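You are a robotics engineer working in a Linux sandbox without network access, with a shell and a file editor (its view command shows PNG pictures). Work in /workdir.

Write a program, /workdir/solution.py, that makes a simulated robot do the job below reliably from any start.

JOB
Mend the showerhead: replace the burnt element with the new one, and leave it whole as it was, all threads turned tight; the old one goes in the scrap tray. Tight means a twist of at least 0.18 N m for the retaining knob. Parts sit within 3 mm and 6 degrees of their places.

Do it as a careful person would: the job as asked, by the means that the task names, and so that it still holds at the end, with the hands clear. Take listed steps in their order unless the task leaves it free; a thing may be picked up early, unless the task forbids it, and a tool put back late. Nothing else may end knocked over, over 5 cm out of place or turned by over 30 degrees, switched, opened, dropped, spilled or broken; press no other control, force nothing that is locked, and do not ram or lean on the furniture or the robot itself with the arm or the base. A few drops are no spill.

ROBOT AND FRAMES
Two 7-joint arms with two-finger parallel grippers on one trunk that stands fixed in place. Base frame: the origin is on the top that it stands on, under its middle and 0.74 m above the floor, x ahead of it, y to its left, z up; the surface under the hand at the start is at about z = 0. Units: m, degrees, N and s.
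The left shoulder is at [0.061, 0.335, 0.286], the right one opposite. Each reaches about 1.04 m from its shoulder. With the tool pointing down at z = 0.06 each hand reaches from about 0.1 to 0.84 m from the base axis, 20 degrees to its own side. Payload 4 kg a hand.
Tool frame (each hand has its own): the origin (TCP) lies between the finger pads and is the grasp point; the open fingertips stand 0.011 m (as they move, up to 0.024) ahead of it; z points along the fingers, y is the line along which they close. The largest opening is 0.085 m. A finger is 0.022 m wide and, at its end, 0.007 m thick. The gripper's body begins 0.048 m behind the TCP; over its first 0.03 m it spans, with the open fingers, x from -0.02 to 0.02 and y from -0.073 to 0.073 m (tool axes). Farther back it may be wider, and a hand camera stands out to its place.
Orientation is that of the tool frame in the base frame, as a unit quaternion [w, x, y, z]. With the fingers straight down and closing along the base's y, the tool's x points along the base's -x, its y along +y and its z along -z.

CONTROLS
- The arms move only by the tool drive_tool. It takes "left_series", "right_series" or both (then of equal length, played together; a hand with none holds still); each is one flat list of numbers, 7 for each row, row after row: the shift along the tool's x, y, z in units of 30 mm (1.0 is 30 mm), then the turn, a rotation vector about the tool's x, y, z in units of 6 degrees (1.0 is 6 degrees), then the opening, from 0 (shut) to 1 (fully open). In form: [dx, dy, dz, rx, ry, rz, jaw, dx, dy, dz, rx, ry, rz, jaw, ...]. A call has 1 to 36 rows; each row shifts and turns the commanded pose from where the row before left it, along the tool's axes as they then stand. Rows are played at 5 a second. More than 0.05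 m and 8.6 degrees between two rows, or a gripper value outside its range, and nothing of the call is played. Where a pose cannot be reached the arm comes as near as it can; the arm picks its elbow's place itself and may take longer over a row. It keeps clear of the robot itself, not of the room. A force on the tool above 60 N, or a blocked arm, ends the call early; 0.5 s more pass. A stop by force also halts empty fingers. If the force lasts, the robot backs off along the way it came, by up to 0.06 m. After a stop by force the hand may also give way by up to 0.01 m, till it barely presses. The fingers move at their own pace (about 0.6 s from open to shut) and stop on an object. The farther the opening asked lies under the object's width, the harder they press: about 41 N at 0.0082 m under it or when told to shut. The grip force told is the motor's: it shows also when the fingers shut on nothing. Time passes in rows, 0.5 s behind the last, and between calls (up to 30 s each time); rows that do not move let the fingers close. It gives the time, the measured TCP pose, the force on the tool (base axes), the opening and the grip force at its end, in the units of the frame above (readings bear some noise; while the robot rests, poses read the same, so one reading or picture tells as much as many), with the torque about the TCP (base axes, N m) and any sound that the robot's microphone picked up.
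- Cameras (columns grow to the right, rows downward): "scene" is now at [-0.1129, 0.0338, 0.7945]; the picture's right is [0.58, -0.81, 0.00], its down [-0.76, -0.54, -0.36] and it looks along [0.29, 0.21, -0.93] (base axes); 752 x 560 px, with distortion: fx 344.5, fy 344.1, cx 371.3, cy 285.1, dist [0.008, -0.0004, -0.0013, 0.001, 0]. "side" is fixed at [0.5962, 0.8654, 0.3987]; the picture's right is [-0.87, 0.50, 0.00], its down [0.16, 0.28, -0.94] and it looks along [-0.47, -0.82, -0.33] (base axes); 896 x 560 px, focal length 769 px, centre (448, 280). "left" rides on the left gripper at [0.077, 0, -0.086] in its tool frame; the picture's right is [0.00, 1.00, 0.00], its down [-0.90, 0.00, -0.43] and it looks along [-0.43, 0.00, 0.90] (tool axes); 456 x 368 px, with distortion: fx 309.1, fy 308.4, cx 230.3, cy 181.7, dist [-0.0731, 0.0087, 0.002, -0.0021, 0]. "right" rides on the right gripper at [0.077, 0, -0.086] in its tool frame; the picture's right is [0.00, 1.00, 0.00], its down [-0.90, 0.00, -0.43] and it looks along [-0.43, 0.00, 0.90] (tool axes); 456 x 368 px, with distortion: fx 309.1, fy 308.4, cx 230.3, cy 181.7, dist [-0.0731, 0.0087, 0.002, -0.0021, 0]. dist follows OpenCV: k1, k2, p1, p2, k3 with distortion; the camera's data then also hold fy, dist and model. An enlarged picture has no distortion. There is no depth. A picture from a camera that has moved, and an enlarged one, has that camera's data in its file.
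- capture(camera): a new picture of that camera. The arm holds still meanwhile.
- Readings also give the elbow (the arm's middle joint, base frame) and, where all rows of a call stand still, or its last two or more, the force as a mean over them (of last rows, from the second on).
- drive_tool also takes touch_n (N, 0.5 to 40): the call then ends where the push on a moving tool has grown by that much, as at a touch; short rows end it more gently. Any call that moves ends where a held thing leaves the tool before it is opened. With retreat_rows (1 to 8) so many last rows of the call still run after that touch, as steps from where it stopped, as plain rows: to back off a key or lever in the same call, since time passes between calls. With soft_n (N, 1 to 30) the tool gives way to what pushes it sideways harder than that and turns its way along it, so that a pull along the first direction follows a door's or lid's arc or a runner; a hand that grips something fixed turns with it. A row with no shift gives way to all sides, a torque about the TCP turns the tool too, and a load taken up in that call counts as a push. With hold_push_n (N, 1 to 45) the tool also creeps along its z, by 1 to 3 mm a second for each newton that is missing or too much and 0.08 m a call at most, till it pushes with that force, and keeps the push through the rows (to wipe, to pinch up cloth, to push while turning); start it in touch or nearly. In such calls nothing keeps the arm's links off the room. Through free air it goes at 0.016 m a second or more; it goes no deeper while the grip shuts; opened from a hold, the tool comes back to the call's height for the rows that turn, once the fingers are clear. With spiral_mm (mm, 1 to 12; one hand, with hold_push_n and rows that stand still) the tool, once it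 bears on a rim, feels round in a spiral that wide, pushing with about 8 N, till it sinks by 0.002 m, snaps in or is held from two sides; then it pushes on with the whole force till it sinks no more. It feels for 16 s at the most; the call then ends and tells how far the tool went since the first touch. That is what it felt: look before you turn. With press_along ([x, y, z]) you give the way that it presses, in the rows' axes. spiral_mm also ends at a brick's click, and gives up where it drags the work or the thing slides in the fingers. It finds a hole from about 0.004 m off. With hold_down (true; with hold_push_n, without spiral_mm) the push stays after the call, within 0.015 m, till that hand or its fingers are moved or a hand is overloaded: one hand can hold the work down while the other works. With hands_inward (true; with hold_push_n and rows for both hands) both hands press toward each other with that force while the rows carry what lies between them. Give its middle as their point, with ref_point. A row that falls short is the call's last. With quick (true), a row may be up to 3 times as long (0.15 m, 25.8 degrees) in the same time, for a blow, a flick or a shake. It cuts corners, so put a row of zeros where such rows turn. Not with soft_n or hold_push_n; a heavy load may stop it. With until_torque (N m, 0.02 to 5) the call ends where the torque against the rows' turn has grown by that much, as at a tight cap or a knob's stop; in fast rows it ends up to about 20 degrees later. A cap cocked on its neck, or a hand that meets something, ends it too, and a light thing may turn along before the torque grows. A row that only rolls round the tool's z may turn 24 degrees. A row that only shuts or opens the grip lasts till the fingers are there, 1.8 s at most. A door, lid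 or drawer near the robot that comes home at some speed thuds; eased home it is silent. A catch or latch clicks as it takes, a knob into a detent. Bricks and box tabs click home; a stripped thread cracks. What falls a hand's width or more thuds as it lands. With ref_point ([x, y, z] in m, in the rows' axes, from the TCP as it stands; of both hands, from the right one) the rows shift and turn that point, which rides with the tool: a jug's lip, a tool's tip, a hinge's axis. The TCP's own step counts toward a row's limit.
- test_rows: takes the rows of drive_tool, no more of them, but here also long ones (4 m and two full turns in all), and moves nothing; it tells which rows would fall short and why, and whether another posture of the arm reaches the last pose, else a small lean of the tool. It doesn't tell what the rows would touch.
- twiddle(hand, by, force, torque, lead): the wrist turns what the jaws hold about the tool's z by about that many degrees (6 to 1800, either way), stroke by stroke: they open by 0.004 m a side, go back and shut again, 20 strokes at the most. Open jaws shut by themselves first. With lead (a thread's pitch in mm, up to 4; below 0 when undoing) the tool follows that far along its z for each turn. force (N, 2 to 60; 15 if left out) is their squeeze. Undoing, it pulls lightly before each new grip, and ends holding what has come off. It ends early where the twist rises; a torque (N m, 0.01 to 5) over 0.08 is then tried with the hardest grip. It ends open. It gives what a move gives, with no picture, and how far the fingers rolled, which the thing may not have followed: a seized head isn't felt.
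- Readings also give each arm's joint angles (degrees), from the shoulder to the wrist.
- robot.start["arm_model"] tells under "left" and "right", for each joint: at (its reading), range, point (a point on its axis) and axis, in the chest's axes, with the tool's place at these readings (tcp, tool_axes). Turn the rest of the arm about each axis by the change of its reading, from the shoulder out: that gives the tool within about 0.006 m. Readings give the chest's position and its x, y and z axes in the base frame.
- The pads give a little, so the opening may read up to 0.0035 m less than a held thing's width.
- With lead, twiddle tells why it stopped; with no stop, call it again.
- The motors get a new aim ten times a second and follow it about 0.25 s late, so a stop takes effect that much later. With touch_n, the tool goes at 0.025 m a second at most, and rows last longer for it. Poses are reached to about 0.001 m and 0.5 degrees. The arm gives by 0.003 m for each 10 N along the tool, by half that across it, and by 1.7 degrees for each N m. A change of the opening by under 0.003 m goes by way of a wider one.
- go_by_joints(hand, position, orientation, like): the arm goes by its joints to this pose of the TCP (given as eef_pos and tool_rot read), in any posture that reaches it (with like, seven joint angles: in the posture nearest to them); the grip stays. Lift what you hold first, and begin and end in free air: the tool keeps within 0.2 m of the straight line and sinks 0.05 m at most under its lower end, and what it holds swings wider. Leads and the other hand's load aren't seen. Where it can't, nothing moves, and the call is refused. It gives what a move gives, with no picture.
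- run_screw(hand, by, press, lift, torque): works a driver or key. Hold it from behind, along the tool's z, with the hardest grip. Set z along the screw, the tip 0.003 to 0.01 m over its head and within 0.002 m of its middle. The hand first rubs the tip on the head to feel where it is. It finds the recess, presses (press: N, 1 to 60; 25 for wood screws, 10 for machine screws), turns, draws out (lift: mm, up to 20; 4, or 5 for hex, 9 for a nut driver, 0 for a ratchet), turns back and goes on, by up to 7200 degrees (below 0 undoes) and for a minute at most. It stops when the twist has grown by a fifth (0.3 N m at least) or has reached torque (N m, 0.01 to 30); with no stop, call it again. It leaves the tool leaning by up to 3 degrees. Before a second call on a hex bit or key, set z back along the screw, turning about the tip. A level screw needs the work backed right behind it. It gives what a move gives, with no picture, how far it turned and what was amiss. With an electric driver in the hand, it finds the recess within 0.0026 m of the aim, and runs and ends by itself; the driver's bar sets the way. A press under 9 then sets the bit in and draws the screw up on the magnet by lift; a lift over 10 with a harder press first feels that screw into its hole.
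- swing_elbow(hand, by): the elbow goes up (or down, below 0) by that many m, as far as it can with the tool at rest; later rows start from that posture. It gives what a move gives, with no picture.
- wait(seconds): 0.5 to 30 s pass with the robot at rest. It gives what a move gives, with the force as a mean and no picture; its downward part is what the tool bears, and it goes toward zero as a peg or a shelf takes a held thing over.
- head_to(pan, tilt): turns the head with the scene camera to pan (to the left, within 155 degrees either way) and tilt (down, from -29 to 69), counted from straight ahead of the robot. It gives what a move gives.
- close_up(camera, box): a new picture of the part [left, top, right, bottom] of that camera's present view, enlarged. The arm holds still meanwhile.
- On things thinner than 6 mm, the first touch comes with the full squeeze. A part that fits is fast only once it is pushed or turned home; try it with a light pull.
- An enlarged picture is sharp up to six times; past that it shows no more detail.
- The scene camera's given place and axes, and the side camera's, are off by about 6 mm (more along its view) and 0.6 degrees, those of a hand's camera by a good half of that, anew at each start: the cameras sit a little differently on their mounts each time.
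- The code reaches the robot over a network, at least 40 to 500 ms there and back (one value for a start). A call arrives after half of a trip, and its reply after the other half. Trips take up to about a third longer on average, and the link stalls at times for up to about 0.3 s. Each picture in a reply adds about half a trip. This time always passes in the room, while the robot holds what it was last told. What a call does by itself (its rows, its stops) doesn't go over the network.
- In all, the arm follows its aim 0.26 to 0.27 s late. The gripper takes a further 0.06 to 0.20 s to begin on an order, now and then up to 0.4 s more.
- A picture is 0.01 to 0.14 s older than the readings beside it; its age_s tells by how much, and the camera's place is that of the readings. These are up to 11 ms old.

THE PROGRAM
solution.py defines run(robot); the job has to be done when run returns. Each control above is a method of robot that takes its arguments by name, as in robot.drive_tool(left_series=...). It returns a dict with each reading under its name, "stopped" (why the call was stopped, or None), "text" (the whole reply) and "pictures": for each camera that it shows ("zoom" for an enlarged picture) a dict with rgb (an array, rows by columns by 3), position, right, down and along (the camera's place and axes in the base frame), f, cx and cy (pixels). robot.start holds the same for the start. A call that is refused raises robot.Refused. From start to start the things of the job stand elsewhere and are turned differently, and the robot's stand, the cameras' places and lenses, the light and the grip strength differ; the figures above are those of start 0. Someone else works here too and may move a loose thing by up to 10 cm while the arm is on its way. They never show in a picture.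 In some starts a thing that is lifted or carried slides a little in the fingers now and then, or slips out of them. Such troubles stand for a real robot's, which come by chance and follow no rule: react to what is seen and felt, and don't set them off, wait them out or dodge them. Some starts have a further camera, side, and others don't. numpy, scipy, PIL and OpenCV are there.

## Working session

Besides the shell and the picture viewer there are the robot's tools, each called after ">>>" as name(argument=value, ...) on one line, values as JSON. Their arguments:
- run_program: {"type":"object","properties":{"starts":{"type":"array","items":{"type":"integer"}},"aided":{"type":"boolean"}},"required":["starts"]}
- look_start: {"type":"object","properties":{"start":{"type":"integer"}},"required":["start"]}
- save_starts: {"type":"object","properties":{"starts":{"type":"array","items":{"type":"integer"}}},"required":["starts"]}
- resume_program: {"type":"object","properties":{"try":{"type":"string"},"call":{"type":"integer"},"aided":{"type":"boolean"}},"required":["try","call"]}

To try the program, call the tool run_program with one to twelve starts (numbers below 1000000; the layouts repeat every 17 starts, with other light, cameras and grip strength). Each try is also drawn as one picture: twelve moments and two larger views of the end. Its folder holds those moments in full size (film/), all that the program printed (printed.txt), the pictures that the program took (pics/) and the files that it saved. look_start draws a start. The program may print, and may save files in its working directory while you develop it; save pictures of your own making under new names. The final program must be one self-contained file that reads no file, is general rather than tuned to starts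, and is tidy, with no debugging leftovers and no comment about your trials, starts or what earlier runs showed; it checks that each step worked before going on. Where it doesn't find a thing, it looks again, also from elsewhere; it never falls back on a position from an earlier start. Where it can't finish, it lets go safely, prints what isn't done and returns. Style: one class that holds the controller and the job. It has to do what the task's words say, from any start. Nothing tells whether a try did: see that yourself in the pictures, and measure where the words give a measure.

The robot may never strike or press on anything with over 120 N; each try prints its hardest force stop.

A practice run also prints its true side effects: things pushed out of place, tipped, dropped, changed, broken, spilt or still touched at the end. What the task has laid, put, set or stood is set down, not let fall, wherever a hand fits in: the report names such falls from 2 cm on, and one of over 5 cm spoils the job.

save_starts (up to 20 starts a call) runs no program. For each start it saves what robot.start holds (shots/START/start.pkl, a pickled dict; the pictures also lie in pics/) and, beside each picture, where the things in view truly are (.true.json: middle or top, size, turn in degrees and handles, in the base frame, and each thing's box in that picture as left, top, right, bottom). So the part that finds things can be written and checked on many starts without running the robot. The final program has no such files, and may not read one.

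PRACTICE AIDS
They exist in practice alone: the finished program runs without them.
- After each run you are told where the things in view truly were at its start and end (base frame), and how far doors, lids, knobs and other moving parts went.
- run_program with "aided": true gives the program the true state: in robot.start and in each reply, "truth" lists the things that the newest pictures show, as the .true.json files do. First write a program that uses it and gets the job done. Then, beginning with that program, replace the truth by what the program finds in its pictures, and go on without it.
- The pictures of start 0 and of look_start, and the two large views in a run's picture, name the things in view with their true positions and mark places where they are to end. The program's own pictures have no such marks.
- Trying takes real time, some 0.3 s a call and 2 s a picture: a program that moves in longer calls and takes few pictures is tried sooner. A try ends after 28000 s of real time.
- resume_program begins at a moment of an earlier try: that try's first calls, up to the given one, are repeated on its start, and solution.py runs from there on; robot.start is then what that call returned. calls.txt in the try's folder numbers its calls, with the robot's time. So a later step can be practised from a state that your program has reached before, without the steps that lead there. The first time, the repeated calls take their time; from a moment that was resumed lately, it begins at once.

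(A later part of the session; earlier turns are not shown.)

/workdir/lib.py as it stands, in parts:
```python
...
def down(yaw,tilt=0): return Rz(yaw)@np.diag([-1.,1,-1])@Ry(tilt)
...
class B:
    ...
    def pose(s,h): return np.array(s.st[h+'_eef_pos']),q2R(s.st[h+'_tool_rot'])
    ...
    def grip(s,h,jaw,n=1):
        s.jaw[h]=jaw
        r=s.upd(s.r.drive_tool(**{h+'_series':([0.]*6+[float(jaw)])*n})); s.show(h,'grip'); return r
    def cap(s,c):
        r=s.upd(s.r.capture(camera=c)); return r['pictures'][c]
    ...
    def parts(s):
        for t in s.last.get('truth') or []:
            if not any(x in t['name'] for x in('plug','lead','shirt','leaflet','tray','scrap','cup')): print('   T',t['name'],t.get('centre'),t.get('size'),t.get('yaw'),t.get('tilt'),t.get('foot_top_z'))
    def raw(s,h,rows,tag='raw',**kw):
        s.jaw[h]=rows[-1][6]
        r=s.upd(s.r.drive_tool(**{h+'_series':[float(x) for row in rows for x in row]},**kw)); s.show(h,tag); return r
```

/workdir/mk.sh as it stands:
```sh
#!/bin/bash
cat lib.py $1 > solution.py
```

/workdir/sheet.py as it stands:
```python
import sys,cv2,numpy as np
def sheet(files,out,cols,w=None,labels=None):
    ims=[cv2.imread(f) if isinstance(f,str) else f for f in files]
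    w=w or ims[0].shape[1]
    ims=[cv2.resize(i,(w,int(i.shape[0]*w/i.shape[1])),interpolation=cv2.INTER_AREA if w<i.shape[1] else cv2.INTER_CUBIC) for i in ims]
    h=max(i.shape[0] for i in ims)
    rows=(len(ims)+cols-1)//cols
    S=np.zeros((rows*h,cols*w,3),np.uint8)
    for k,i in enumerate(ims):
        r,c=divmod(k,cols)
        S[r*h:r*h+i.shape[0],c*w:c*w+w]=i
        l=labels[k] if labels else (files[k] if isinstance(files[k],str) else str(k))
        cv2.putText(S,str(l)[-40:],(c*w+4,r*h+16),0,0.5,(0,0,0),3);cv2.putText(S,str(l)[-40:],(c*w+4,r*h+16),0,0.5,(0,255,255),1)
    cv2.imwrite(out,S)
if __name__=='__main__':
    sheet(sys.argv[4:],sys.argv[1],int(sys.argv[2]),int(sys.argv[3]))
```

>>> run_program(starts=[3], aided=true)

```text
start 3: the program ran to its end; ended at 62 s after 19 calls; force stops 0; side effects: none; picture: runs/004_start3/film.png
truly, at the start (base frame, m): shower body middle [0.209, 0.107, 0.064], turned -164.0 degrees; spray rose middle [0.175, 0.098, 0.091], turned -164.0 degrees; new element middle [0.217, 0.225, 0.022], turned 133.0 degrees; retaining knob middle [0.175, 0.098, 0.125], turned -164.0 degrees; shower scrap top [0.257, -0.089, 0.004], turned -106.0 degrees; leaflet middle [0.592, 0.078, 0.133], turned -72.0 degrees; small orange t-shirt middle [0.429, 0.43, 0.023]; scrap tray middle [0.257, -0.089, 0.011], turned -106.0 degrees; red plug middle [0.348, 0.545, 0.006], turned 55.0 degrees; red plug middle [0.348, 0.583, 0.006], turned -84.0 degrees; red lead middle [0.463, 0.564, 0.002]; black plug middle [0.398, 0.603, 0.006], turned -75.0 degrees; spares tray middle [0.249, 0.356, 0.011], turned -101.0 degrees; black plug middle [0.398, 0.641, 0.006], turned -70.0 degrees; small yellow t-shirt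 middle [0.424, -0.253, 0.021]; yellow plug middle [0.348, 0.661, 0.006], turned 69.0 degrees
truly, at the end (base frame, m): shower body middle [0.177, 0.129, 0.064], turned -86.0 degrees; spray rose middle [0.18, 0.094, 0.091], turned -86.0 degrees; new element middle [0.195, 0.242, 0.022], turned 105.0 degrees; retaining knob middle [0.18, 0.094, 0.125], turned -85.0 degrees; shower scrap top [0.283, -0.09, 0.004], turned -120.0 degrees; scrap tray middle [0.283, -0.09, 0.011], turned -120.0 degrees; spares tray middle [0.249, 0.356, 0.011], turned -101.0 degrees; small orange t-shirt middle [0.429, 0.43, 0.023]; red plug middle [0.348, 0.545, 0.006], turned 55.0 degrees; red plug middle [0.348, 0.583, 0.006], turned -84.0 degrees; red lead middle [0.463, 0.564, 0.002]; black plug middle [0.398, 0.603, 0.006], turned -75.0 degrees; black plug middle [0.398, 0.641, 0.006], turned -70.0 degrees; yellow plug middle [0.348, 0.661, 0.006], turned 69.0 degrees; black lead middle [0.512, 0.622, 0.002]; yellow lead middle [0.462, 0.68, 0.002]
.032, 0.044] 133.0 0 [0.0, 0.044]
   T retaining knob [0.175, 0.098, 0.125] [0.032, 0.032, 0.018] -164.0 0 [0.116, 0.134]
[raw] t=10.5 right p=[0.1761 0.1002 0.1371] yaw=5.4 F=[0.1, -1.3, 18.0] T=[-0.31, 0.05, -0.24] w=0.0319 g=42.8 stop=None q=[70.5, 29.7, -6.2, 101.3, 4.1, 49.0, 106.8]
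[raw] t=11.5 right p=[0.1757 0.1008 0.1372] yaw=11.4 F=[-0.4, -1.9, 19.5] T=[-0.17, 0.07, -0.33] w=0.0319 g=42.9 stop=None q=[69.4, 29.8, -8.0, 101.3, 5.5, 48.9, 111.4]
[raw] t=12.5 right p=[0.1757 0.1013 0.1372] yaw=17.2 F=[-1.3, -0.6, 19.9] T=[-0.17, 0.06, -0.26] w=0.0319 g=42.3 stop=None q=[68.2, 30.0, -9.8, 101.2, 6.7, 49.0, 116.2]
[raw] t=13.5 right p=[0.1755 0.1013 0.1372] yaw=23.4 F=[-0.7, -0.1, 21.3] T=[-0.19, 0.1, -0.32] w=0.0319 g=43.1 stop=None q=[66.9, 30.2, -11.7, 101.1, 8.0, 49.1, 121.2]
   T shower body [0.203, 0.124, 0.064] [0.182, 0.11, 0.128] -141.0 0 [0.0, 0.128]
   T spray rose [0.175, 0.101, 0.091] [0.11, 0.11, 0.05] -141.0 0 [0.066, 0.116]
   T new element [0.217, 0.225, 0.022] [0.032, 0.032, 0.044] 133.0 0 [0.0, 0.044]
   T retaining knob [0.175, 0.101, 0.125] [0.032, 0.032, 0.018] -141.0 0 [0.116, 0.134]
[raw] t=15.8 right p=[0.1751 0.102  0.1373] yaw=83.5 F=[-1.2, -0.2, 19.2] T=[0.06, 0.08, -0.28] w=0.0319 g=42.4 stop=None q=[54.3, 33.1, -30.5, 100.9, 20.8, 50.7, 169.7]
   T shower body [0.17, 0.137, 0.064] [0.182, 0.11, 0.128] -81.0 0 [0.0, 0.128]
   T spray rose [0.175, 0.102, 0.091] [0.11, 0.11, 0.05] -81.0 0 [0.066, 0.116]
   T new element [0.195, 0.242, 0.022] [0.032, 0.032, 0.044] 105.0 0 [0.0, 0.044]
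   T retaining knob [0.175, 0.102, 0.125] [0.032, 0.032, 0.018] -81.0 0 [0.116, 0.134]
[grip] t=17.6 right p=[0.1751 0.1018 0.1372] yaw=83.7 F=[-0.4, -0.7, -0.1] T=[0.01, 0.01, 0.01] w=0.0425 g=0.1 stop=None q=[54.2, 33.1, -30.6, 101.0, 20.9, 50.8, 169.7]
[move] t=20.5 right p=[0.175  0.0945 0.1264] yaw=0.3 F=[-2.3, 1.7, 3.3] T=[0.08, 0.02, 0.05] w=0.0427 g=1.4 stop=None q=[67.1, 30.9, -11.1, 102.3, 7.8, 48.1, 98.3]
[tw] t=61.4 right p=[0.1772 0.0947 0.1291] yaw=0.1 F=[-0.2, -1.7, 0.4] T=[0.02, 0.03, 0.05] w=0.0481 g=0.1 stop=None q=[49.2, 36.5, -39.0, 100.9, 28.0, 53.7, 80.0]
      ['fingers rolled: -360.0', 'strokes: 4']
   T shower body [0.177, 0.129, 0.064] [0.182, 0.11, 0.128] -86.0 0 [0.0, 0.128]
   T spray rose [0.18, 0.094, 0.091] [0.11, 0.11, 0.05] -86.0 0 [0.066, 0.116]
   T new element [0.195, 0.242, 0.022] [0.032, 0.032, 0.044] 105.0 0 [0.0, 0.044]
   T retaining knob [0.18, 0.094, 0.125] [0.032, 0.032, 0.018] -85.0 0 [0.116, 0.134]
```

```bash
cd /workdir; cat $(ls -d runs/* | tail -1)/printed.txt
```

```text
[move] t=2.0 right p=[0.175  0.0984 0.1593] yaw=-0.0 F=[0.2, -0.3, -0.6] T=[-0.01, 0.01, -0.02] w=0.0473 g=0.0 stop=None q=[72.0, 27.6, -4.1, 99.8, 2.5, 52.7, 102.9]
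[raw] t=3.0 right p=[0.1754 0.0985 0.1597] yaw=-0.0 F=[-0.1, -0.6, 0.0] T=[0.04, -0.03, 0.03] w=0.0473 g=0.0 stop=None q=[71.8, 27.5, -4.2, 99.8, 2.4, 52.7, 103.0]
[raw] t=4.0 right p=[0.1754 0.0984 0.1596] yaw=-0.0 F=[-1.0, 0.0, 0.1] T=[0.01, 0.04, 0.0] w=0.0473 g=0.0 stop=None q=[71.8, 27.6, -4.2, 99.8, 2.4, 52.7, 103.0]
[move] t=5.0 right p=[0.1754 0.0981 0.1366] yaw=-0.0 F=[0.4, -0.2, -0.3] T=[0.02, 0.0, 0.02] w=0.0473 g=0.1 stop=None q=[71.7, 29.5, -4.4, 101.5, 2.8, 49.0, 102.6]
[raw] t=6.1 right p=[0.1753 0.0979 0.1373] yaw=-0.0 F=[0.0, 0.7, 0.2] T=[0.0, 0.01, 0.0] w=0.0473 g=0.2 stop=None q=[71.7, 29.5, -4.4, 101.6, 2.8, 49.0, 102.6]
[grip] t=7.6 right p=[0.1752 0.0975 0.1373] yaw=-0.0 F=[-0.5, -1.0, 0.4] T=[0.04, 0.01, -0.01] w=0.0319 g=42.9 stop=None q=[71.7, 29.4, -4.4, 101.7, 2.8, 49.0, 102.6]
[raw] t=9.2 right p=[0.1753 0.0977 0.1373] yaw=-0.0 F=[-1.6, -6.7, 20.2] T=[-0.18, 0.03, 0.03] w=0.0319 g=42.8 stop=None q=[71.6, 29.5, -4.6, 101.6, 3.0, 49.1, 102.5]
   T shower body [0.209, 0.107, 0.064] [0.182, 0.11, 0.128] -164.0 0 [0.0, 0.128]
   T spray rose [0.175, 0.098, 0.091] [0.11, 0.11, 0.05] -164.0 0 [0.066, 0.116]
   T new element [0.217, 0.225, 0.022] [0.032, 0.032, 0.044] 133.0 0 [0.0, 0.044]
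   T retaining knob [0.175, 0.098, 0.125] [0.032, 0.032, 0.018] -164.0 0 [0.116, 0.134]
[raw] t=10.5 right p=[0.1761 0.1002 0.1371] yaw=5.4 F=[0.1, -1.3, 18.0] T=[-0.31, 0.05, -0.24] w=0.0319 g=42.8 stop=None q=[70.5, 29.7, -6.2, 101.3, 4.1, 49.0, 106.8]
[raw] t=11.5 right p=[0.1757 0.1008 0.1372] yaw=11.4 F=[-0.4, -1.9, 19.5] T=[-0.17, 0.07, -0.33] w=0.0319 g=42.9 stop=None q=[69.4, 29.8, -8.0, 101.3, 5.5, 48.9, 111.4]
[raw] t=12.5 right p=[0.1757 0.1013 0.1372] yaw=17.2 F=[-1.3, -0.6, 19.9] T=[-0.17, 0.06, -0.26] w=0.0319 g=42.3 stop=None q=[68.2, 30.0, -9.8, 101.2, 6.7, 49.0, 116.2]
[raw] t=13.5 right p=[0.1755 0.1013 0.1372] yaw=23.4 F=[-0.7, -0.1, 21.3] T=[-0.19, 0.1, -0.32] w=0.0319 g=43.1 stop=None q=[66.9, 30.2, -11.7, 101.1, 8.0, 49.1, 121.2]
   T shower body [0.203, 0.124, 0.064] [0.182, 0.11, 0.128] -141.0 0 [0.0, 0.128]
   T spray rose [0.175, 0.101, 0.091] [0.11, 0.11, 0.05] -141.0 0 [0.066, 0.116]
   T new element [0.217, 0.225, 0.022] [0.032, 0.032, 0.044] 133.0 0 [0.0, 0.044]
   T retaining knob [0.175, 0.101, 0.125] [0.032, 0.032, 0.018] -141.0 0 [0.116, 0.134]
[raw] t=15.8 right p=[0.1751 0.102  0.1373] yaw=83.5 F=[-1.2, -0.2, 19.2] T=[0.06, 0.08, -0.28] w=0.0319 g=42.4 stop=None q=[54.3, 33.1, -30.5, 100.9, 20.8, 50.7, 169.7]
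   T shower body [0.17, 0.137, 0.064] [0.182, 0.11, 0.128] -81.0 0 [0.0, 0.128]
   T spray rose [0.175, 0.102, 0.091] [0.11, 0.11, 0.05] -81.0 0 [0.066, 0.116]
   T new element [0.195, 0.242, 0.022] [0.032, 0.032, 0.044] 105.0 0 [0.0, 0.044]
   T retaining knob [0.175, 0.102, 0.125] [0.032, 0.032, 0.018] -81.0 0 [0.116, 0.134]
[grip] t=17.6 right p=[0.1751 0.1018 0.1372] yaw=83.7 F=[-0.4, -0.7, -0.1] T=[0.01, 0.01, 0.01] w=0.0425 g=0.1 stop=None q=[54.2, 33.1, -30.6, 101.0, 20.9, 50.8, 169.7]
[move] t=20.5 right p=[0.175  0.0945 0.1264] yaw=0.3 F=[-2.3, 1.7, 3.3] T=[0.08, 0.02, 0.05] w=0.0427 g=1.4 stop=None q=[67.1, 30.9, -11.1, 102.3, 7.8, 48.1, 98.3]
[tw] t=61.4 right p=[0.1772 0.0947 0.1291] yaw=0.1 F=[-0.2, -1.7, 0.4] T=[0.02, 0.03, 0.05] w=0.0481 g=0.1 stop=None q=[49.2, 36.5, -39.0, 100.9, 28.0, 53.7, 80.0]
      ['fingers rolled: -360.0', 'strokes: 4']
   T shower body [0.177, 0.129, 0.064] [0.182, 0.11, 0.128] -86.0 0 [0.0, 0.128]
   T spray rose [0.18, 0.094, 0.091] [0.11, 0.11, 0.05] -86.0 0 [0.066, 0.116]
   T new element [0.195, 0.242, 0.022] [0.032, 0.032, 0.044] 105.0 0 [0.0, 0.044]
   T retaining knob [0.18, 0.094, 0.125] [0.032, 0.032, 0.018] -85.0 0 [0.116, 0.134]
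```

```bash
cd /workdir; cat > cam.py <<'E'
import json,numpy as np,cv2
def load(f):
    d=json.load(open(f.replace('.png','.json'))); d={k:(np.array(v) if isinstance(v,list) else v) for k,v in d.items()}
    d['rgb']=cv2.imread(f)[:,:,::-1].copy(); return d
def proj(c,P):
    P=np.atleast_2d(P)-c['position']; x=P@c['right']/(P@c['along']); y=P@c['down']/(P@c['along'])
    if 'dist' in c:
        k1,k2,p1,p2,k3=c['dist']; r=x*x+y*y; g=1+k1*r+k2*r*r+k3*r**3
        x,y=x*g+2*p1*x*y+p2*(r+2*x*x),y*g+p1*(r+2*y*y)+2*p2*x*y
    return np.c_[c['f']*x+c['cx'],c.get('fy',c['f'])*y+c['cy']]
def ray(c,uv):
    uv=np.atleast_2d(np.array(uv,float))
    K=np.array([[c['f'],0,c['cx']],[0,c.get('fy',c['f']),c['cy']],[0,0,1]])
    n=cv2.undistortPoints(uv[:,None],K,np.array(c.get('dist',np.zeros(5)),float))[:,0]
    return n[:,:1]*c['right']+n[:,1:]*c['down']+c['along']
def hit(c,uv,z):
    d=ray(c,uv); return c['position']+d*((z-c['position'][2])/d[:,2])[:,None]
E
python3 - <<'E'
import cv2
from sheet import sheet
a=cv2.imread('shots/0/pics/000_side.png')
b=cv2.imread('runs/002_start3/pics/006_zoom.png')
c=cv2.imread('shots/3/pics/000_scene.png')
d=cv2.imread('shots/7/pics/000_scene.png')
sheet([a[240:400,390:600],b,c[0:230,270:570],d[0:330,480:752]],'v/a.png',2,750)
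E
```

```text
(no output)
```

View /workdir/v/a.png

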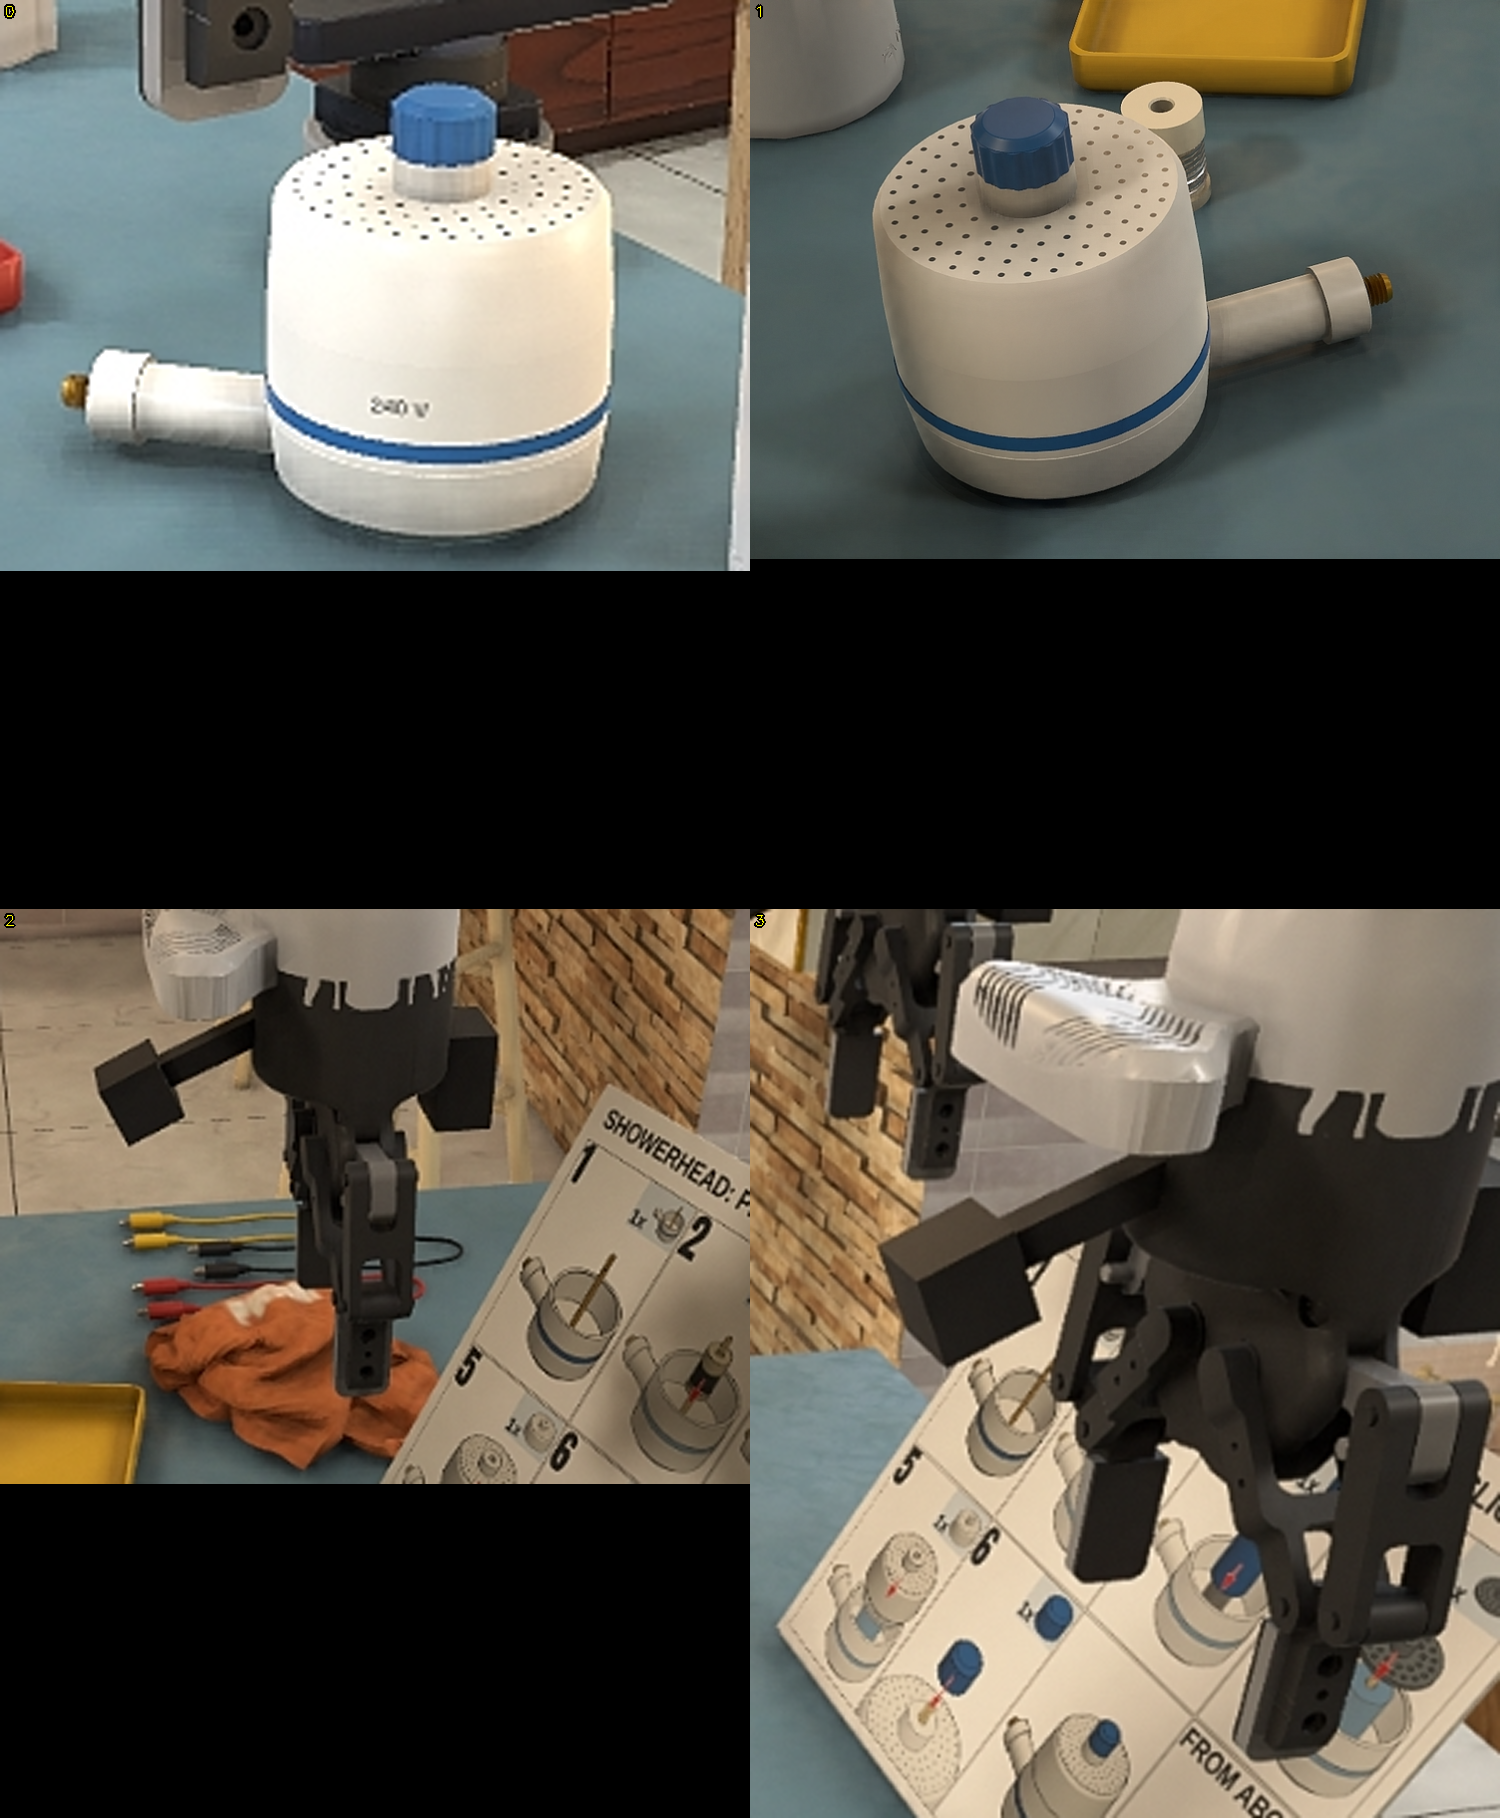

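```bash
cd /workdir; cat >> lib.py <<'E'
    def angles(s,h):
        p,R=s.pose(h); yaw=np.degrees(np.arctan2(-R[0,1],R[1,1])); M=down(yaw).T@R
        return yaw,np.degrees(np.arctan2(M[0,2],M[2,2]))
    def az(s,h,p): return np.degrees(np.arctan2(p[1]-(0.33 if h=='left' else -0.33),p[0]-0.06))
    def path(s,h,p,yaw,tilt=0,jaw=None,step=0.045,ang=8):
        wrap=lambda a:(a+180)%360-180
        p0,R0=s.pose(h); y0,t0=s.angles(h); p=np.array(p,float)
        jaw=s.jaw[h] if jaw is None else jaw
        j7=s.st[h+'_joint angles'][6]*(1 if h=='right' else -1)
        r0=j7+wrap(y0-s.az(h,p0)-180-j7); r1=wrap(yaw-s.az(h,p)-180)
        dy=r1-r0+wrap(s.az(h,p)-s.az(h,p0))
        n=max(1,int(np.ceil(max(np.linalg.norm(p-p0)/step,np.hypot(dy,tilt-t0)/ang))))
        rows=[];pc,Rc=p0,R0
        for i in range(1,n+1):
            pn=p0+(p-p0)*i/n; Rn=down(y0+dy*i/n,t0+(tilt-t0)*i/n)
            rows.append(list(Rc.T@(pn-pc)/0.03)+list(np.degrees(Rot.from_matrix(Rc.T@Rn).as_rotvec())/6)+[jaw]); pc,Rc=pn,Rn
        return rows
    def go(s,h,p,yaw,tilt=0,jaw=None,step=0.045,ang=8,tag='go',**kw):
        rows=s.path(h,p,yaw,tilt,jaw,step,ang)
        for i in range(0,len(rows),36): r=s.raw(h,rows[i:i+36],tag,**kw)
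        return r
E
cat > e3.py <<'E'
def run(robot):
    b=B(robot); h='right'; g='left'
    c=np.array(b.truth['retaining knob']['centre']); a=b.truth['shower body']['yaw']+180
    u=np.array([np.cos(np.radians(a)),np.sin(np.radians(a)),0]); c0=np.r_[c[:2],0]
    b.go(h,[c[0]+0.03,c[1]-0.12,0.28],0)
    G=c0+0.092*u+[0,0,0.030]; R=down(a+180,-35)
    rows=b.path(g,G-0.16*R[:,2],a+180,-35,jaw=0.6)
    print(robot.test_rows(left_series=[float(x) for r in rows for x in r]))
    b.go(g,G-0.16*R[:,2],a+180,-35,jaw=0.6)
    b.cap(g)
    b.go(g,G-0.03*R[:,2],a+180,-35)
    b.go(g,G,a+180,-35,step=0.015,touch_n=8)
    b.grip(g,0)
    b.cap(g)
    rows=b.path(h,[c[0],c[1],0.18],0)
    print(robot.test_rows(right_series=[float(x) for r in rows for x in r]))
    b.go(h,[c[0],c[1],0.18],-60,jaw=0.55)
    b.go(h,[c[0],c[1],0.139],-60,step=0.02)
    b.grip(h,0)
    b.cap('scene'); b.parts()
    for i in range(5):
        b.raw(h,[[0,0,0,0,0,-0.7,0]]*1); print(b.last[g+'_force'],b.last[g+'_ft_torque'])
    b.raw(h,[[0,0,-0.002,0,0,-4,0]]*4)
    b.cap('scene'); b.parts()
E
./mk.sh e3.py
```

```text
(no output)
```

>>> run_program(starts=[3], aided=true)

```text
start 3: the program ran to its end; ended at 23 s after 20 calls; force stops 0; side effects: shower body is still touched; shower nut is still touched; picture: runs/005_start3/film.png
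truly, at the start (base frame, m): shower body middle [0.209, 0.107, 0.064], turned -164.0 degrees; spray rose middle [0.175, 0.098, 0.091], turned -164.0 degrees; new element middle [0.217, 0.225, 0.022], turned 133.0 degrees; retaining knob middle [0.175, 0.098, 0.125], turned -164.0 degrees; shower scrap top [0.257, -0.089, 0.004], turned -106.0 degrees; leaflet middle [0.592, 0.078, 0.133], turned -72.0 degrees; small orange t-shirt middle [0.429, 0.43, 0.023]; scrap tray middle [0.257, -0.089, 0.011], turned -106.0 degrees; red plug middle [0.348, 0.545, 0.006], turned 55.0 degrees; red plug middle [0.348, 0.583, 0.006], turned -84.0 degrees; red lead middle [0.463, 0.564, 0.002]; black plug middle [0.398, 0.603, 0.006], turned -75.0 degrees; spares tray middle [0.249, 0.356, 0.011], turned -101.0 degrees; black plug middle [0.398, 0.641, 0.006], turned -70.0 degrees; small yellow t-shirt middle [0.424, -0.253, 0.021]; yellow plug middle [0.348, 0.661, 0.006], turned 69.0 degrees
truly, at the end (base frame, m): shower body middle [0.209, 0.108, 0.064], turned -164.0 degrees; spray rose middle [0.175, 0.099, 0.091], turned -164.0 degrees; new element middle [0.217, 0.225, 0.022], turned 133.0 degrees; retaining knob middle [0.175, 0.099, 0.126], turned -47.0 degrees; shower scrap top [0.257, -0.089, 0.004], turned -106.0 degrees; scrap tray middle [0.257, -0.089, 0.011], turned -106.0 degrees; spares tray middle [0.249, 0.356, 0.011], turned -101.0 degrees; leaflet middle [0.592, 0.078, 0.133], turned -72.0 degrees; small orange t-shirt middle [0.429, 0.43, 0.023]; small yellow t-shirt middle [0.424, -0.253, 0.021]; red plug middle [0.348, 0.545, 0.006], turned 55.0 degrees
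 'red plug', 'centre': [0.348, 0.545, 0.006], 'size': [0.012, 0.012, 0.046], 'yaw': 55.0, 'tilt': 90, 'foot_top_z': [0.0, 0.012]}], 'pictures': {}}
[go] t=14.0 right p=[0.1744 0.098  0.1797] yaw=-60.1 F=[0.6, -0.1, -0.2] T=[0.01, -0.06, 0.03] w=0.0472 g=0.0 stop=None q=[75.6, 25.6, 1.3, 98.4, -0.9, 55.9, 45.9]
[go] t=15.2 right p=[0.1744 0.0985 0.1389] yaw=-60.0 F=[-0.3, 0.4, 0.6] T=[-0.02, 0.0, 0.02] w=0.0472 g=0.1 stop=None q=[75.8, 29.1, 1.0, 101.6, -0.3, 49.2, 45.2]
[grip] t=16.7 right p=[0.1741 0.0984 0.1392] yaw=-60.0 F=[-0.4, -0.8, 0.2] T=[-0.11, -0.03, -0.09] w=0.0316 g=42.9 stop=None q=[75.8, 29.0, 1.0, 101.7, -0.2, 49.2, 45.1]
   T shower body [0.209, 0.108, 0.064] [0.182, 0.11, 0.128] -164.0 0 [0.0, 0.128]
   T spray rose [0.174, 0.098, 0.091] [0.11, 0.11, 0.05] -164.0 0 [0.066, 0.116]
   T new element [0.217, 0.225, 0.022] [0.032, 0.032, 0.044] 133.0 0 [0.0, 0.044]
   T retaining knob [0.174, 0.098, 0.125] [0.032, 0.032, 0.018] -164.0 0 [0.116, 0.134]
[raw] t=17.7 right p=[0.1749 0.0983 0.1392] yaw=-55.8 F=[-2.3, 0.3, 0.1] T=[-0.03, 0.07, 0.01] w=0.0316 g=42.5 stop=None q=[74.8, 29.0, -0.3, 101.7, 0.5, 49.2, 48.8]
[0.8, -0.8, -0.3] [0.02, -0.05, 0.15]
[raw] t=18.5 right p=[0.1746 0.0983 0.1392] yaw=-52.0 F=[-1.8, 0.4, 0.4] T=[-0.02, 0.02, -0.03] w=0.0316 g=43.1 stop=None q=[75.1, 29.0, 0.1, 101.7, 0.3, 49.1, 52.9]
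[1.3, -0.6, -0.5] [0.11, -0.08, 0.16]
[raw] t=19.3 right p=[0.1743 0.0984 0.1392] yaw=-47.4 F=[-1.2, 0.7, 1.4] T=[-0.02, 0.01, -0.06] w=0.0316 g=42.6 stop=None q=[74.3, 29.0, -1.2, 101.7, 1.2, 49.0, 56.5]
[3.6, -0.5, 0.5] [0.12, -0.06, 0.08]
[raw] t=20.1 right p=[0.1747 0.0985 0.1393] yaw=-43.1 F=[-3.0, -0.7, 0.7] T=[0.08, 0.01, -0.02] w=0.0316 g=43.0 stop=None q=[73.2, 29.1, -2.6, 101.5, 1.9, 49.2, 60.2]
[2.4, 0.2, 0.7] [-0.03, 0.06, 0.16]
[raw] t=21.0 right p=[0.1749 0.0988 0.1396] yaw=-38.7 F=[-3.2, 0.0, 1.0] T=[0.21, -0.02, -0.01] w=0.0316 g=42.6 stop=None q=[72.2, 29.3, -3.9, 101.3, 2.7, 49.5, 63.9]
[2.2, 0.4, -0.4] [-0.16, 0.04, 0.09]
[raw] t=22.7 right p=[0.175  0.098  0.1401] yaw=57.1 F=[-2.2, -0.6, -1.7] T=[0.22, 0.1, 0.02] w=0.0316 g=42.7 stop=None q=[34.6, 50.7, -71.3, 100.2, 51.8, 68.8, 116.3]
   T shower body [0.209, 0.108, 0.064] [0.182, 0.11, 0.128] -164.0 1 [-0.001, 0.129]
   T spray rose [0.175, 0.099, 0.091] [0.11, 0.11, 0.05] -164.0 1 [0.066, 0.117]
   T new element [0.217, 0.225, 0.022] [0.032, 0.032, 0.044] 133.0 0 [0.0, 0.044]
   T retaining knob [0.175, 0.099, 0.126] [0.032, 0.032, 0.018] -46.0 1 [0.117, 0.135]
```

```bash
cd /workdir; d=$(ls -d runs/* | tail -1); cat $d/printed.txt;  python3 sheet.py v/a.png 2 752 $(ls $d/pics/*.png | grep -v 000_)
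```

```text
[go] t=1.6 right p=[ 0.2051 -0.0221  0.2801] yaw=-0.0 F=[0.2, -0.3, -0.6] T=[-0.01, 0.0, -0.02] w=0.0854 g=0.1 stop=None q=[57.9, 6.7, -7.5, 104.7, 1.0, 68.5, 114.3]
{'stopped': None, 'text': 'every row is in reach', 'every row is in reach': '', 'truth': [{'name': 'shower body', 'centre': [0.209, 0.107, 0.064], 'size': [0.182, 0.11, 0.128], 'yaw': -164.0, 'tilt': 0, 'foot_top_z': [0.0, 0.128]}, {'name': 'spray rose', 'centre': [0.175, 0.098, 0.091], 'size': [0.11, 0.11, 0.05], 'yaw': -164.0, 'tilt': 0, 'foot_top_z': [0.066, 0.116]}, {'name': 'new element', 'centre': [0.217, 0.225, 0.022], 'size': [0.032, 0.032, 0.044], 'yaw': 133.0, 'tilt': 0, 'foot_top_z': [0.0, 0.044]}, {'name': 'retaining knob', 'centre': [0.175, 0.098, 0.125], 'size': [0.032, 0.032, 0.018], 'yaw': -164.0, 'tilt': 0, 'foot_top_z': [0.116, 0.134]}, {'name': 'shower scrap', 'top': [0.257, -0.089, 0.004], 'size': [0.134, 0.114], 'yaw': -106.0}, {'name': 'scrap tray', 'centre': [0.257, -0.089, 0.011], 'size': [0.14, 0.12, 0.022], 'yaw': -106.0, 'tilt': 0, 'foot_top_z': [0.0, 0.022]}, {'name': 'small orange t-shirt', 'centre': [0.429, 0.43, 0.023], 'corners': [[0.458, 0.513, 0.01], [0.328, 0.489, 0.007], [0.416, 0.321, 0.002], [0.526, 0.375, 0.016]], 'top_z': 0.064}, {'name': 'red plug', 'centre': [0.348, 0.545, 0.006], 'size': [0.012, 0.012, 0.046], 'yaw': 55.0, 'tilt': 90, 'foot_top_z': [0.0, 0.012]}, {'name': 'red plug', 'centre': [0.348, 0.583, 0.006], 'size': [0.012, 0.012, 0.046], 'yaw': -84.0, 'tilt': 90, 'foot_top_z': [0.0, 0.013]}, {'name': 'red lead', 'centre': [0.463, 0.564, 0.002], 'corners': [[0.545, 0.577, 0.002], [0.369, 0.583, 0.006], [0.369, 0.545, 0.006], [0.546, 0.55, 0.002]], 'top_z': 0.006}, {'name': 'black plug', 'centre': [0.398, 0.603, 0.006], 'size': [0.012, 0.012, 0.046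], 'yaw': -75.0, 'tilt': 90, 'foot_top_z': [0.0, 0.012]}, {'name': 'spares tray', 'centre': [0.249, 0.356, 0.011], 'size': [0.14, 0.12, 0.022], 'yaw': -101.0, 'tilt': 0, 'foot_top_z': [0.0, 0.022]}, {'name': 'black plug', 'centre': [0.398, 0.641, 0.006], 'size': [0.012, 0.012, 0.046], 'yaw': -70.0, 'tilt': 90, 'foot_top_z': [0.0, 0.012]}, {'name': 'yellow plug', 'centre': [0.348, 0.661, 0.006], 'size': [0.012, 0.012, 0.046], 'yaw': 69.0, 'tilt': 90, 'foot_top_z': [0.0, 0.012]}, {'name': 'black lead', 'centre': [0.512, 0.622, 0.002], 'corners': [[0.592, 0.633, 0.002], [0.419, 0.641, 0.006], [0.419, 0.603, 0.006], [0.59, 0.608, 0.002]], 'top_z': 0.006}, {'name': 'yellow lead', 'centre': [0.462, 0.68, 0.002], 'corners': [[0.543, 0.692, 0.002], [0.369, 0.699, 0.006], [0.369, 0.661, 0.006], [0.545, 0.666, 0.002]], 'top_z': 0.006}], 'pictures': {}}
[go] t=6.6 left p=[0.3509 0.1475 0.1607] yaw=-164.0 F=[0.5, -0.1, 1.0] T=[-0.01, 0.01, 0.0] w=0.0512 g=0.1 stop=None q=[33.0, 37.9, 26.5, 96.7, -28.6, 84.7, -10.9]
[go] t=7.9 left p=[0.2808 0.128  0.0547] yaw=-163.9 F=[0.7, -1.1, -0.2] T=[0.0, 0.04, -0.02] w=0.0512 g=0.0 stop=None q=[35.6, 44.3, 21.0, 112.6, -36.6, 63.5, -4.5]
[go] t=9.8 left p=[0.2642 0.1243 0.03  ] yaw=-163.9 F=[-0.3, 0.4, -0.1] T=[0.02, -0.02, 0.0] w=0.0512 g=0.0 stop=None q=[36.1, 46.8, 19.9, 115.5, -40.2, 59.0, -1.0]
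[grip] t=11.3 left p=[0.2643 0.1242 0.0302] yaw=-163.8 F=[-0.5, -0.9, -0.2] T=[0.09, 0.03, 0.04] w=0.0297 g=43.1 stop=None q=[36.1, 46.8, 19.9, 115.6, -40.2, 59.0, -1.1]
{'stopped': None, 'text': 'every row is in reach', 'every row is in reach': '', 'truth': [{'name': 'shower body', 'centre': [0.209, 0.108, 0.064], 'size': [0.182, 0.11, 0.128], 'yaw': -164.0, 'tilt': 0, 'foot_top_z': [0.0, 0.128]}, {'name': 'spray rose', 'centre': [0.174, 0.098, 0.091], 'size': [0.11, 0.11, 0.05], 'yaw': -164.0, 'tilt': 0, 'foot_top_z': [0.066, 0.116]}, {'name': 'new element', 'centre': [0.217, 0.225, 0.022], 'size': [0.032, 0.032, 0.044], 'yaw': 133.0, 'tilt': 0, 'foot_top_z': [0.0, 0.044]}, {'name': 'retaining knob', 'centre': [0.174, 0.098, 0.125], 'size': [0.032, 0.032, 0.018], 'yaw': -164.0, 'tilt': 0, 'foot_top_z': [0.116, 0.134]}, {'name': 'shower scrap', 'top': [0.257, -0.089, 0.004], 'size': [0.134, 0.114], 'yaw': -106.0}, {'name': 'scrap tray', 'centre': [0.257, -0.089, 0.011], 'size': [0.14, 0.12, 0.022], 'yaw': -106.0, 'tilt': 0, 'foot_top_z': [0.0, 0.022]}, {'name': 'spares tray', 'centre': [0.249, 0.356, 0.011], 'size': [0.14, 0.12, 0.022], 'yaw': -101.0, 'tilt': 0, 'foot_top_z': [0.0, 0.022]}, {'name': 'leaflet', 'centre': [0.592, 0.078, 0.133], 'size': [0.42, 0.193, 0.265], 'yaw': -72.0, 'tilt': 0, 'foot_top_z': [0.0, 0.265]}, {'name': 'small orange t-shirt', 'centre': [0.429, 0.43, 0.023], 'corners': [[0.458, 0.513, 0.01], [0.328, 0.489, 0.007], [0.416, 0.321, 0.002], [0.526, 0.375, 0.016]], 'top_z': 0.064}, {'name': 'small yellow t-shirt', 'centre': [0.424, -0.253, 0.021], 'corners': [[0.333, -0.18, 0.008], [0.373, -0.328, 0.003], [0.5, -0.354, 0.002], [0.511, -0.196, 0.007]], 'top_z': 0.058}, {'name': 'red plug', 'centre': [0.348, 0.545, 0.006], 'size': [0.012, 0.012,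 0.046], 'yaw': 55.0, 'tilt': 90, 'foot_top_z': [0.0, 0.012]}], 'pictures': {}}
[go] t=14.0 right p=[0.1744 0.098  0.1797] yaw=-60.1 F=[0.6, -0.1, -0.2] T=[0.01, -0.06, 0.03] w=0.0472 g=0.0 stop=None q=[75.6, 25.6, 1.3, 98.4, -0.9, 55.9, 45.9]
[go] t=15.2 right p=[0.1744 0.0985 0.1389] yaw=-60.0 F=[-0.3, 0.4, 0.6] T=[-0.02, 0.0, 0.02] w=0.0472 g=0.1 stop=None q=[75.8, 29.1, 1.0, 101.6, -0.3, 49.2, 45.2]
[grip] t=16.7 right p=[0.1741 0.0984 0.1392] yaw=-60.0 F=[-0.4, -0.8, 0.2] T=[-0.11, -0.03, -0.09] w=0.0316 g=42.9 stop=None q=[75.8, 29.0, 1.0, 101.7, -0.2, 49.2, 45.1]
   T shower body [0.209, 0.108, 0.064] [0.182, 0.11, 0.128] -164.0 0 [0.0, 0.128]
   T spray rose [0.174, 0.098, 0.091] [0.11, 0.11, 0.05] -164.0 0 [0.066, 0.116]
   T new element [0.217, 0.225, 0.022] [0.032, 0.032, 0.044] 133.0 0 [0.0, 0.044]
   T retaining knob [0.174, 0.098, 0.125] [0.032, 0.032, 0.018] -164.0 0 [0.116, 0.134]
[raw] t=17.7 right p=[0.1749 0.0983 0.1392] yaw=-55.8 F=[-2.3, 0.3, 0.1] T=[-0.03, 0.07, 0.01] w=0.0316 g=42.5 stop=None q=[74.8, 29.0, -0.3, 101.7, 0.5, 49.2, 48.8]
[0.8, -0.8, -0.3] [0.02, -0.05, 0.15]
[raw] t=18.5 right p=[0.1746 0.0983 0.1392] yaw=-52.0 F=[-1.8, 0.4, 0.4] T=[-0.02, 0.02, -0.03] w=0.0316 g=43.1 stop=None q=[75.1, 29.0, 0.1, 101.7, 0.3, 49.1, 52.9]
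[1.3, -0.6, -0.5] [0.11, -0.08, 0.16]
[raw] t=19.3 right p=[0.1743 0.0984 0.1392] yaw=-47.4 F=[-1.2, 0.7, 1.4] T=[-0.02, 0.01, -0.06] w=0.0316 g=42.6 stop=None q=[74.3, 29.0, -1.2, 101.7, 1.2, 49.0, 56.5]
[3.6, -0.5, 0.5] [0.12, -0.06, 0.08]
[raw] t=20.1 right p=[0.1747 0.0985 0.1393] yaw=-43.1 F=[-3.0, -0.7, 0.7] T=[0.08, 0.01, -0.02] w=0.0316 g=43.0 stop=None q=[73.2, 29.1, -2.6, 101.5, 1.9, 49.2, 60.2]
[2.4, 0.2, 0.7] [-0.03, 0.06, 0.16]
[raw] t=21.0 right p=[0.1749 0.0988 0.1396] yaw=-38.7 F=[-3.2, 0.0, 1.0] T=[0.21, -0.02, -0.01] w=0.0316 g=42.6 stop=None q=[72.2, 29.3, -3.9, 101.3, 2.7, 49.5, 63.9]
[2.2, 0.4, -0.4] [-0.16, 0.04, 0.09]
[raw] t=22.7 right p=[0.175  0.098  0.1401] yaw=57.1 F=[-2.2, -0.6, -1.7] T=[0.22, 0.1, 0.02] w=0.0316 g=42.7 stop=None q=[34.6, 50.7, -71.3, 100.2, 51.8, 68.8, 116.3]
   T shower body [0.209, 0.108, 0.064] [0.182, 0.11, 0.128] -164.0 1 [-0.001, 0.129]
   T spray rose [0.175, 0.099, 0.091] [0.11, 0.11, 0.05] -164.0 1 [0.066, 0.117]
   T new element [0.217, 0.225, 0.022] [0.032, 0.032, 0.044] 133.0 0 [0.0, 0.044]
   T retaining knob [0.175, 0.099, 0.126] [0.032, 0.032, 0.018] -46.0 1 [0.117, 0.135]
```

View /workdir/v/a.png

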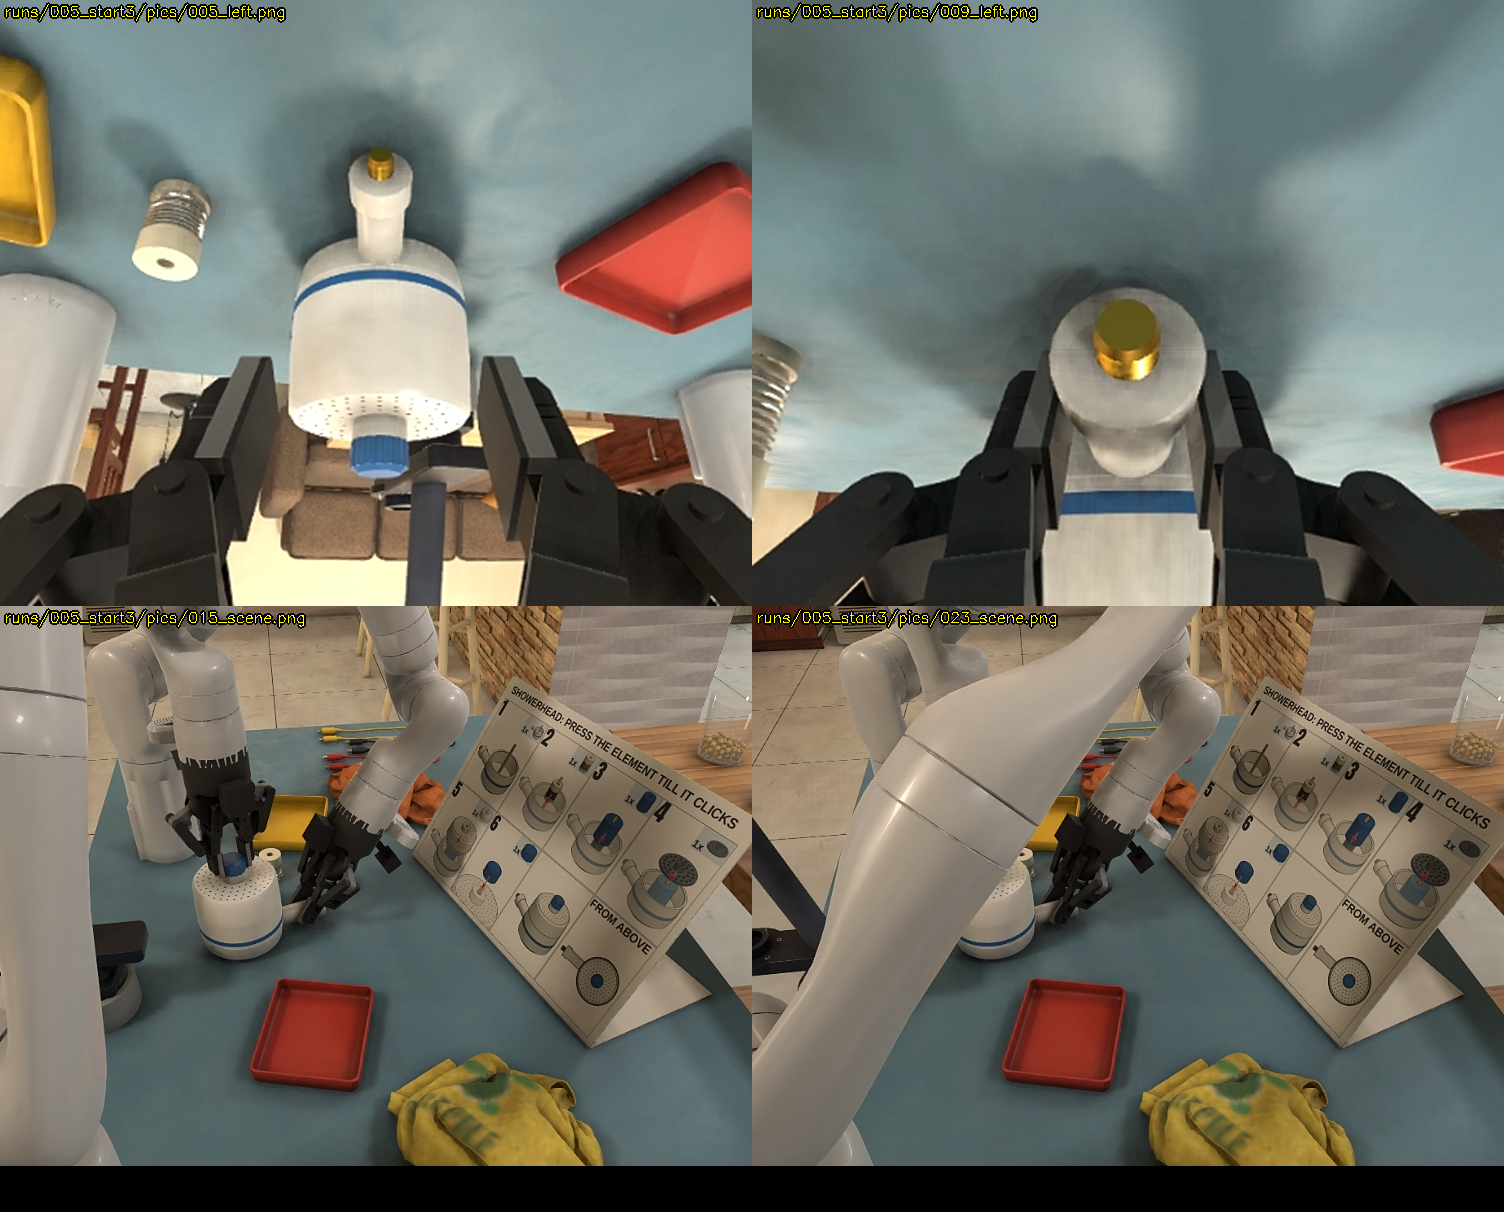

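```bash
cd /workdir; tail -8 runs/005_start3/calls.txt; cat > e4.py <<'E'
def run(robot):
    b=B(robot); h='right'; g='left'
    b.jaw[g]=0; b.jaw[h]=0
    print([k for k in robot.start])
    def kn():
        for t in b.last.get('truth') or []:
            if 'knob' in t['name'] or 'body' in t['name']: print('   T',t['name'],t.get('centre'),t.get('yaw'),t.get('tilt'),t.get('foot_top_z'))
    b.raw(h,[[0,0,-0.002,0,0,-2,0]]*6); kn()
    for k in range(6):
        b.grip(h,0.5)
        b.raw(h,[[0,0,0,0,0,2,0.5]]*15)
        b.grip(h,0)
        b.raw(h,[[0,0,-0.001/0.03/15,0,0,-2,0]]*15); kn()
        b.raw(h,[[0,0,-0.1,0,0,0,0]]+[[0]*7]*2); kn()
        if b.last[h+'_force'][2]>-2.5 : break
        b.raw(h,[[0,0,0.1,0,0,0,0]])
    b.raw(h,[[0,0,-0.3,0,0,0,0]]*3); kn()
    b.cap(h); b.cap(g); b.parts()
E
./mk.sh e4.py
```

```text
13 16.9 s capture
14 17.7 s drive_tool
15 18.5 s drive_tool
16 19.3 s drive_tool
17 20.1 s drive_tool
18 21.0 s drive_tool
19 22.7 s drive_tool
20 22.8 s capture
```

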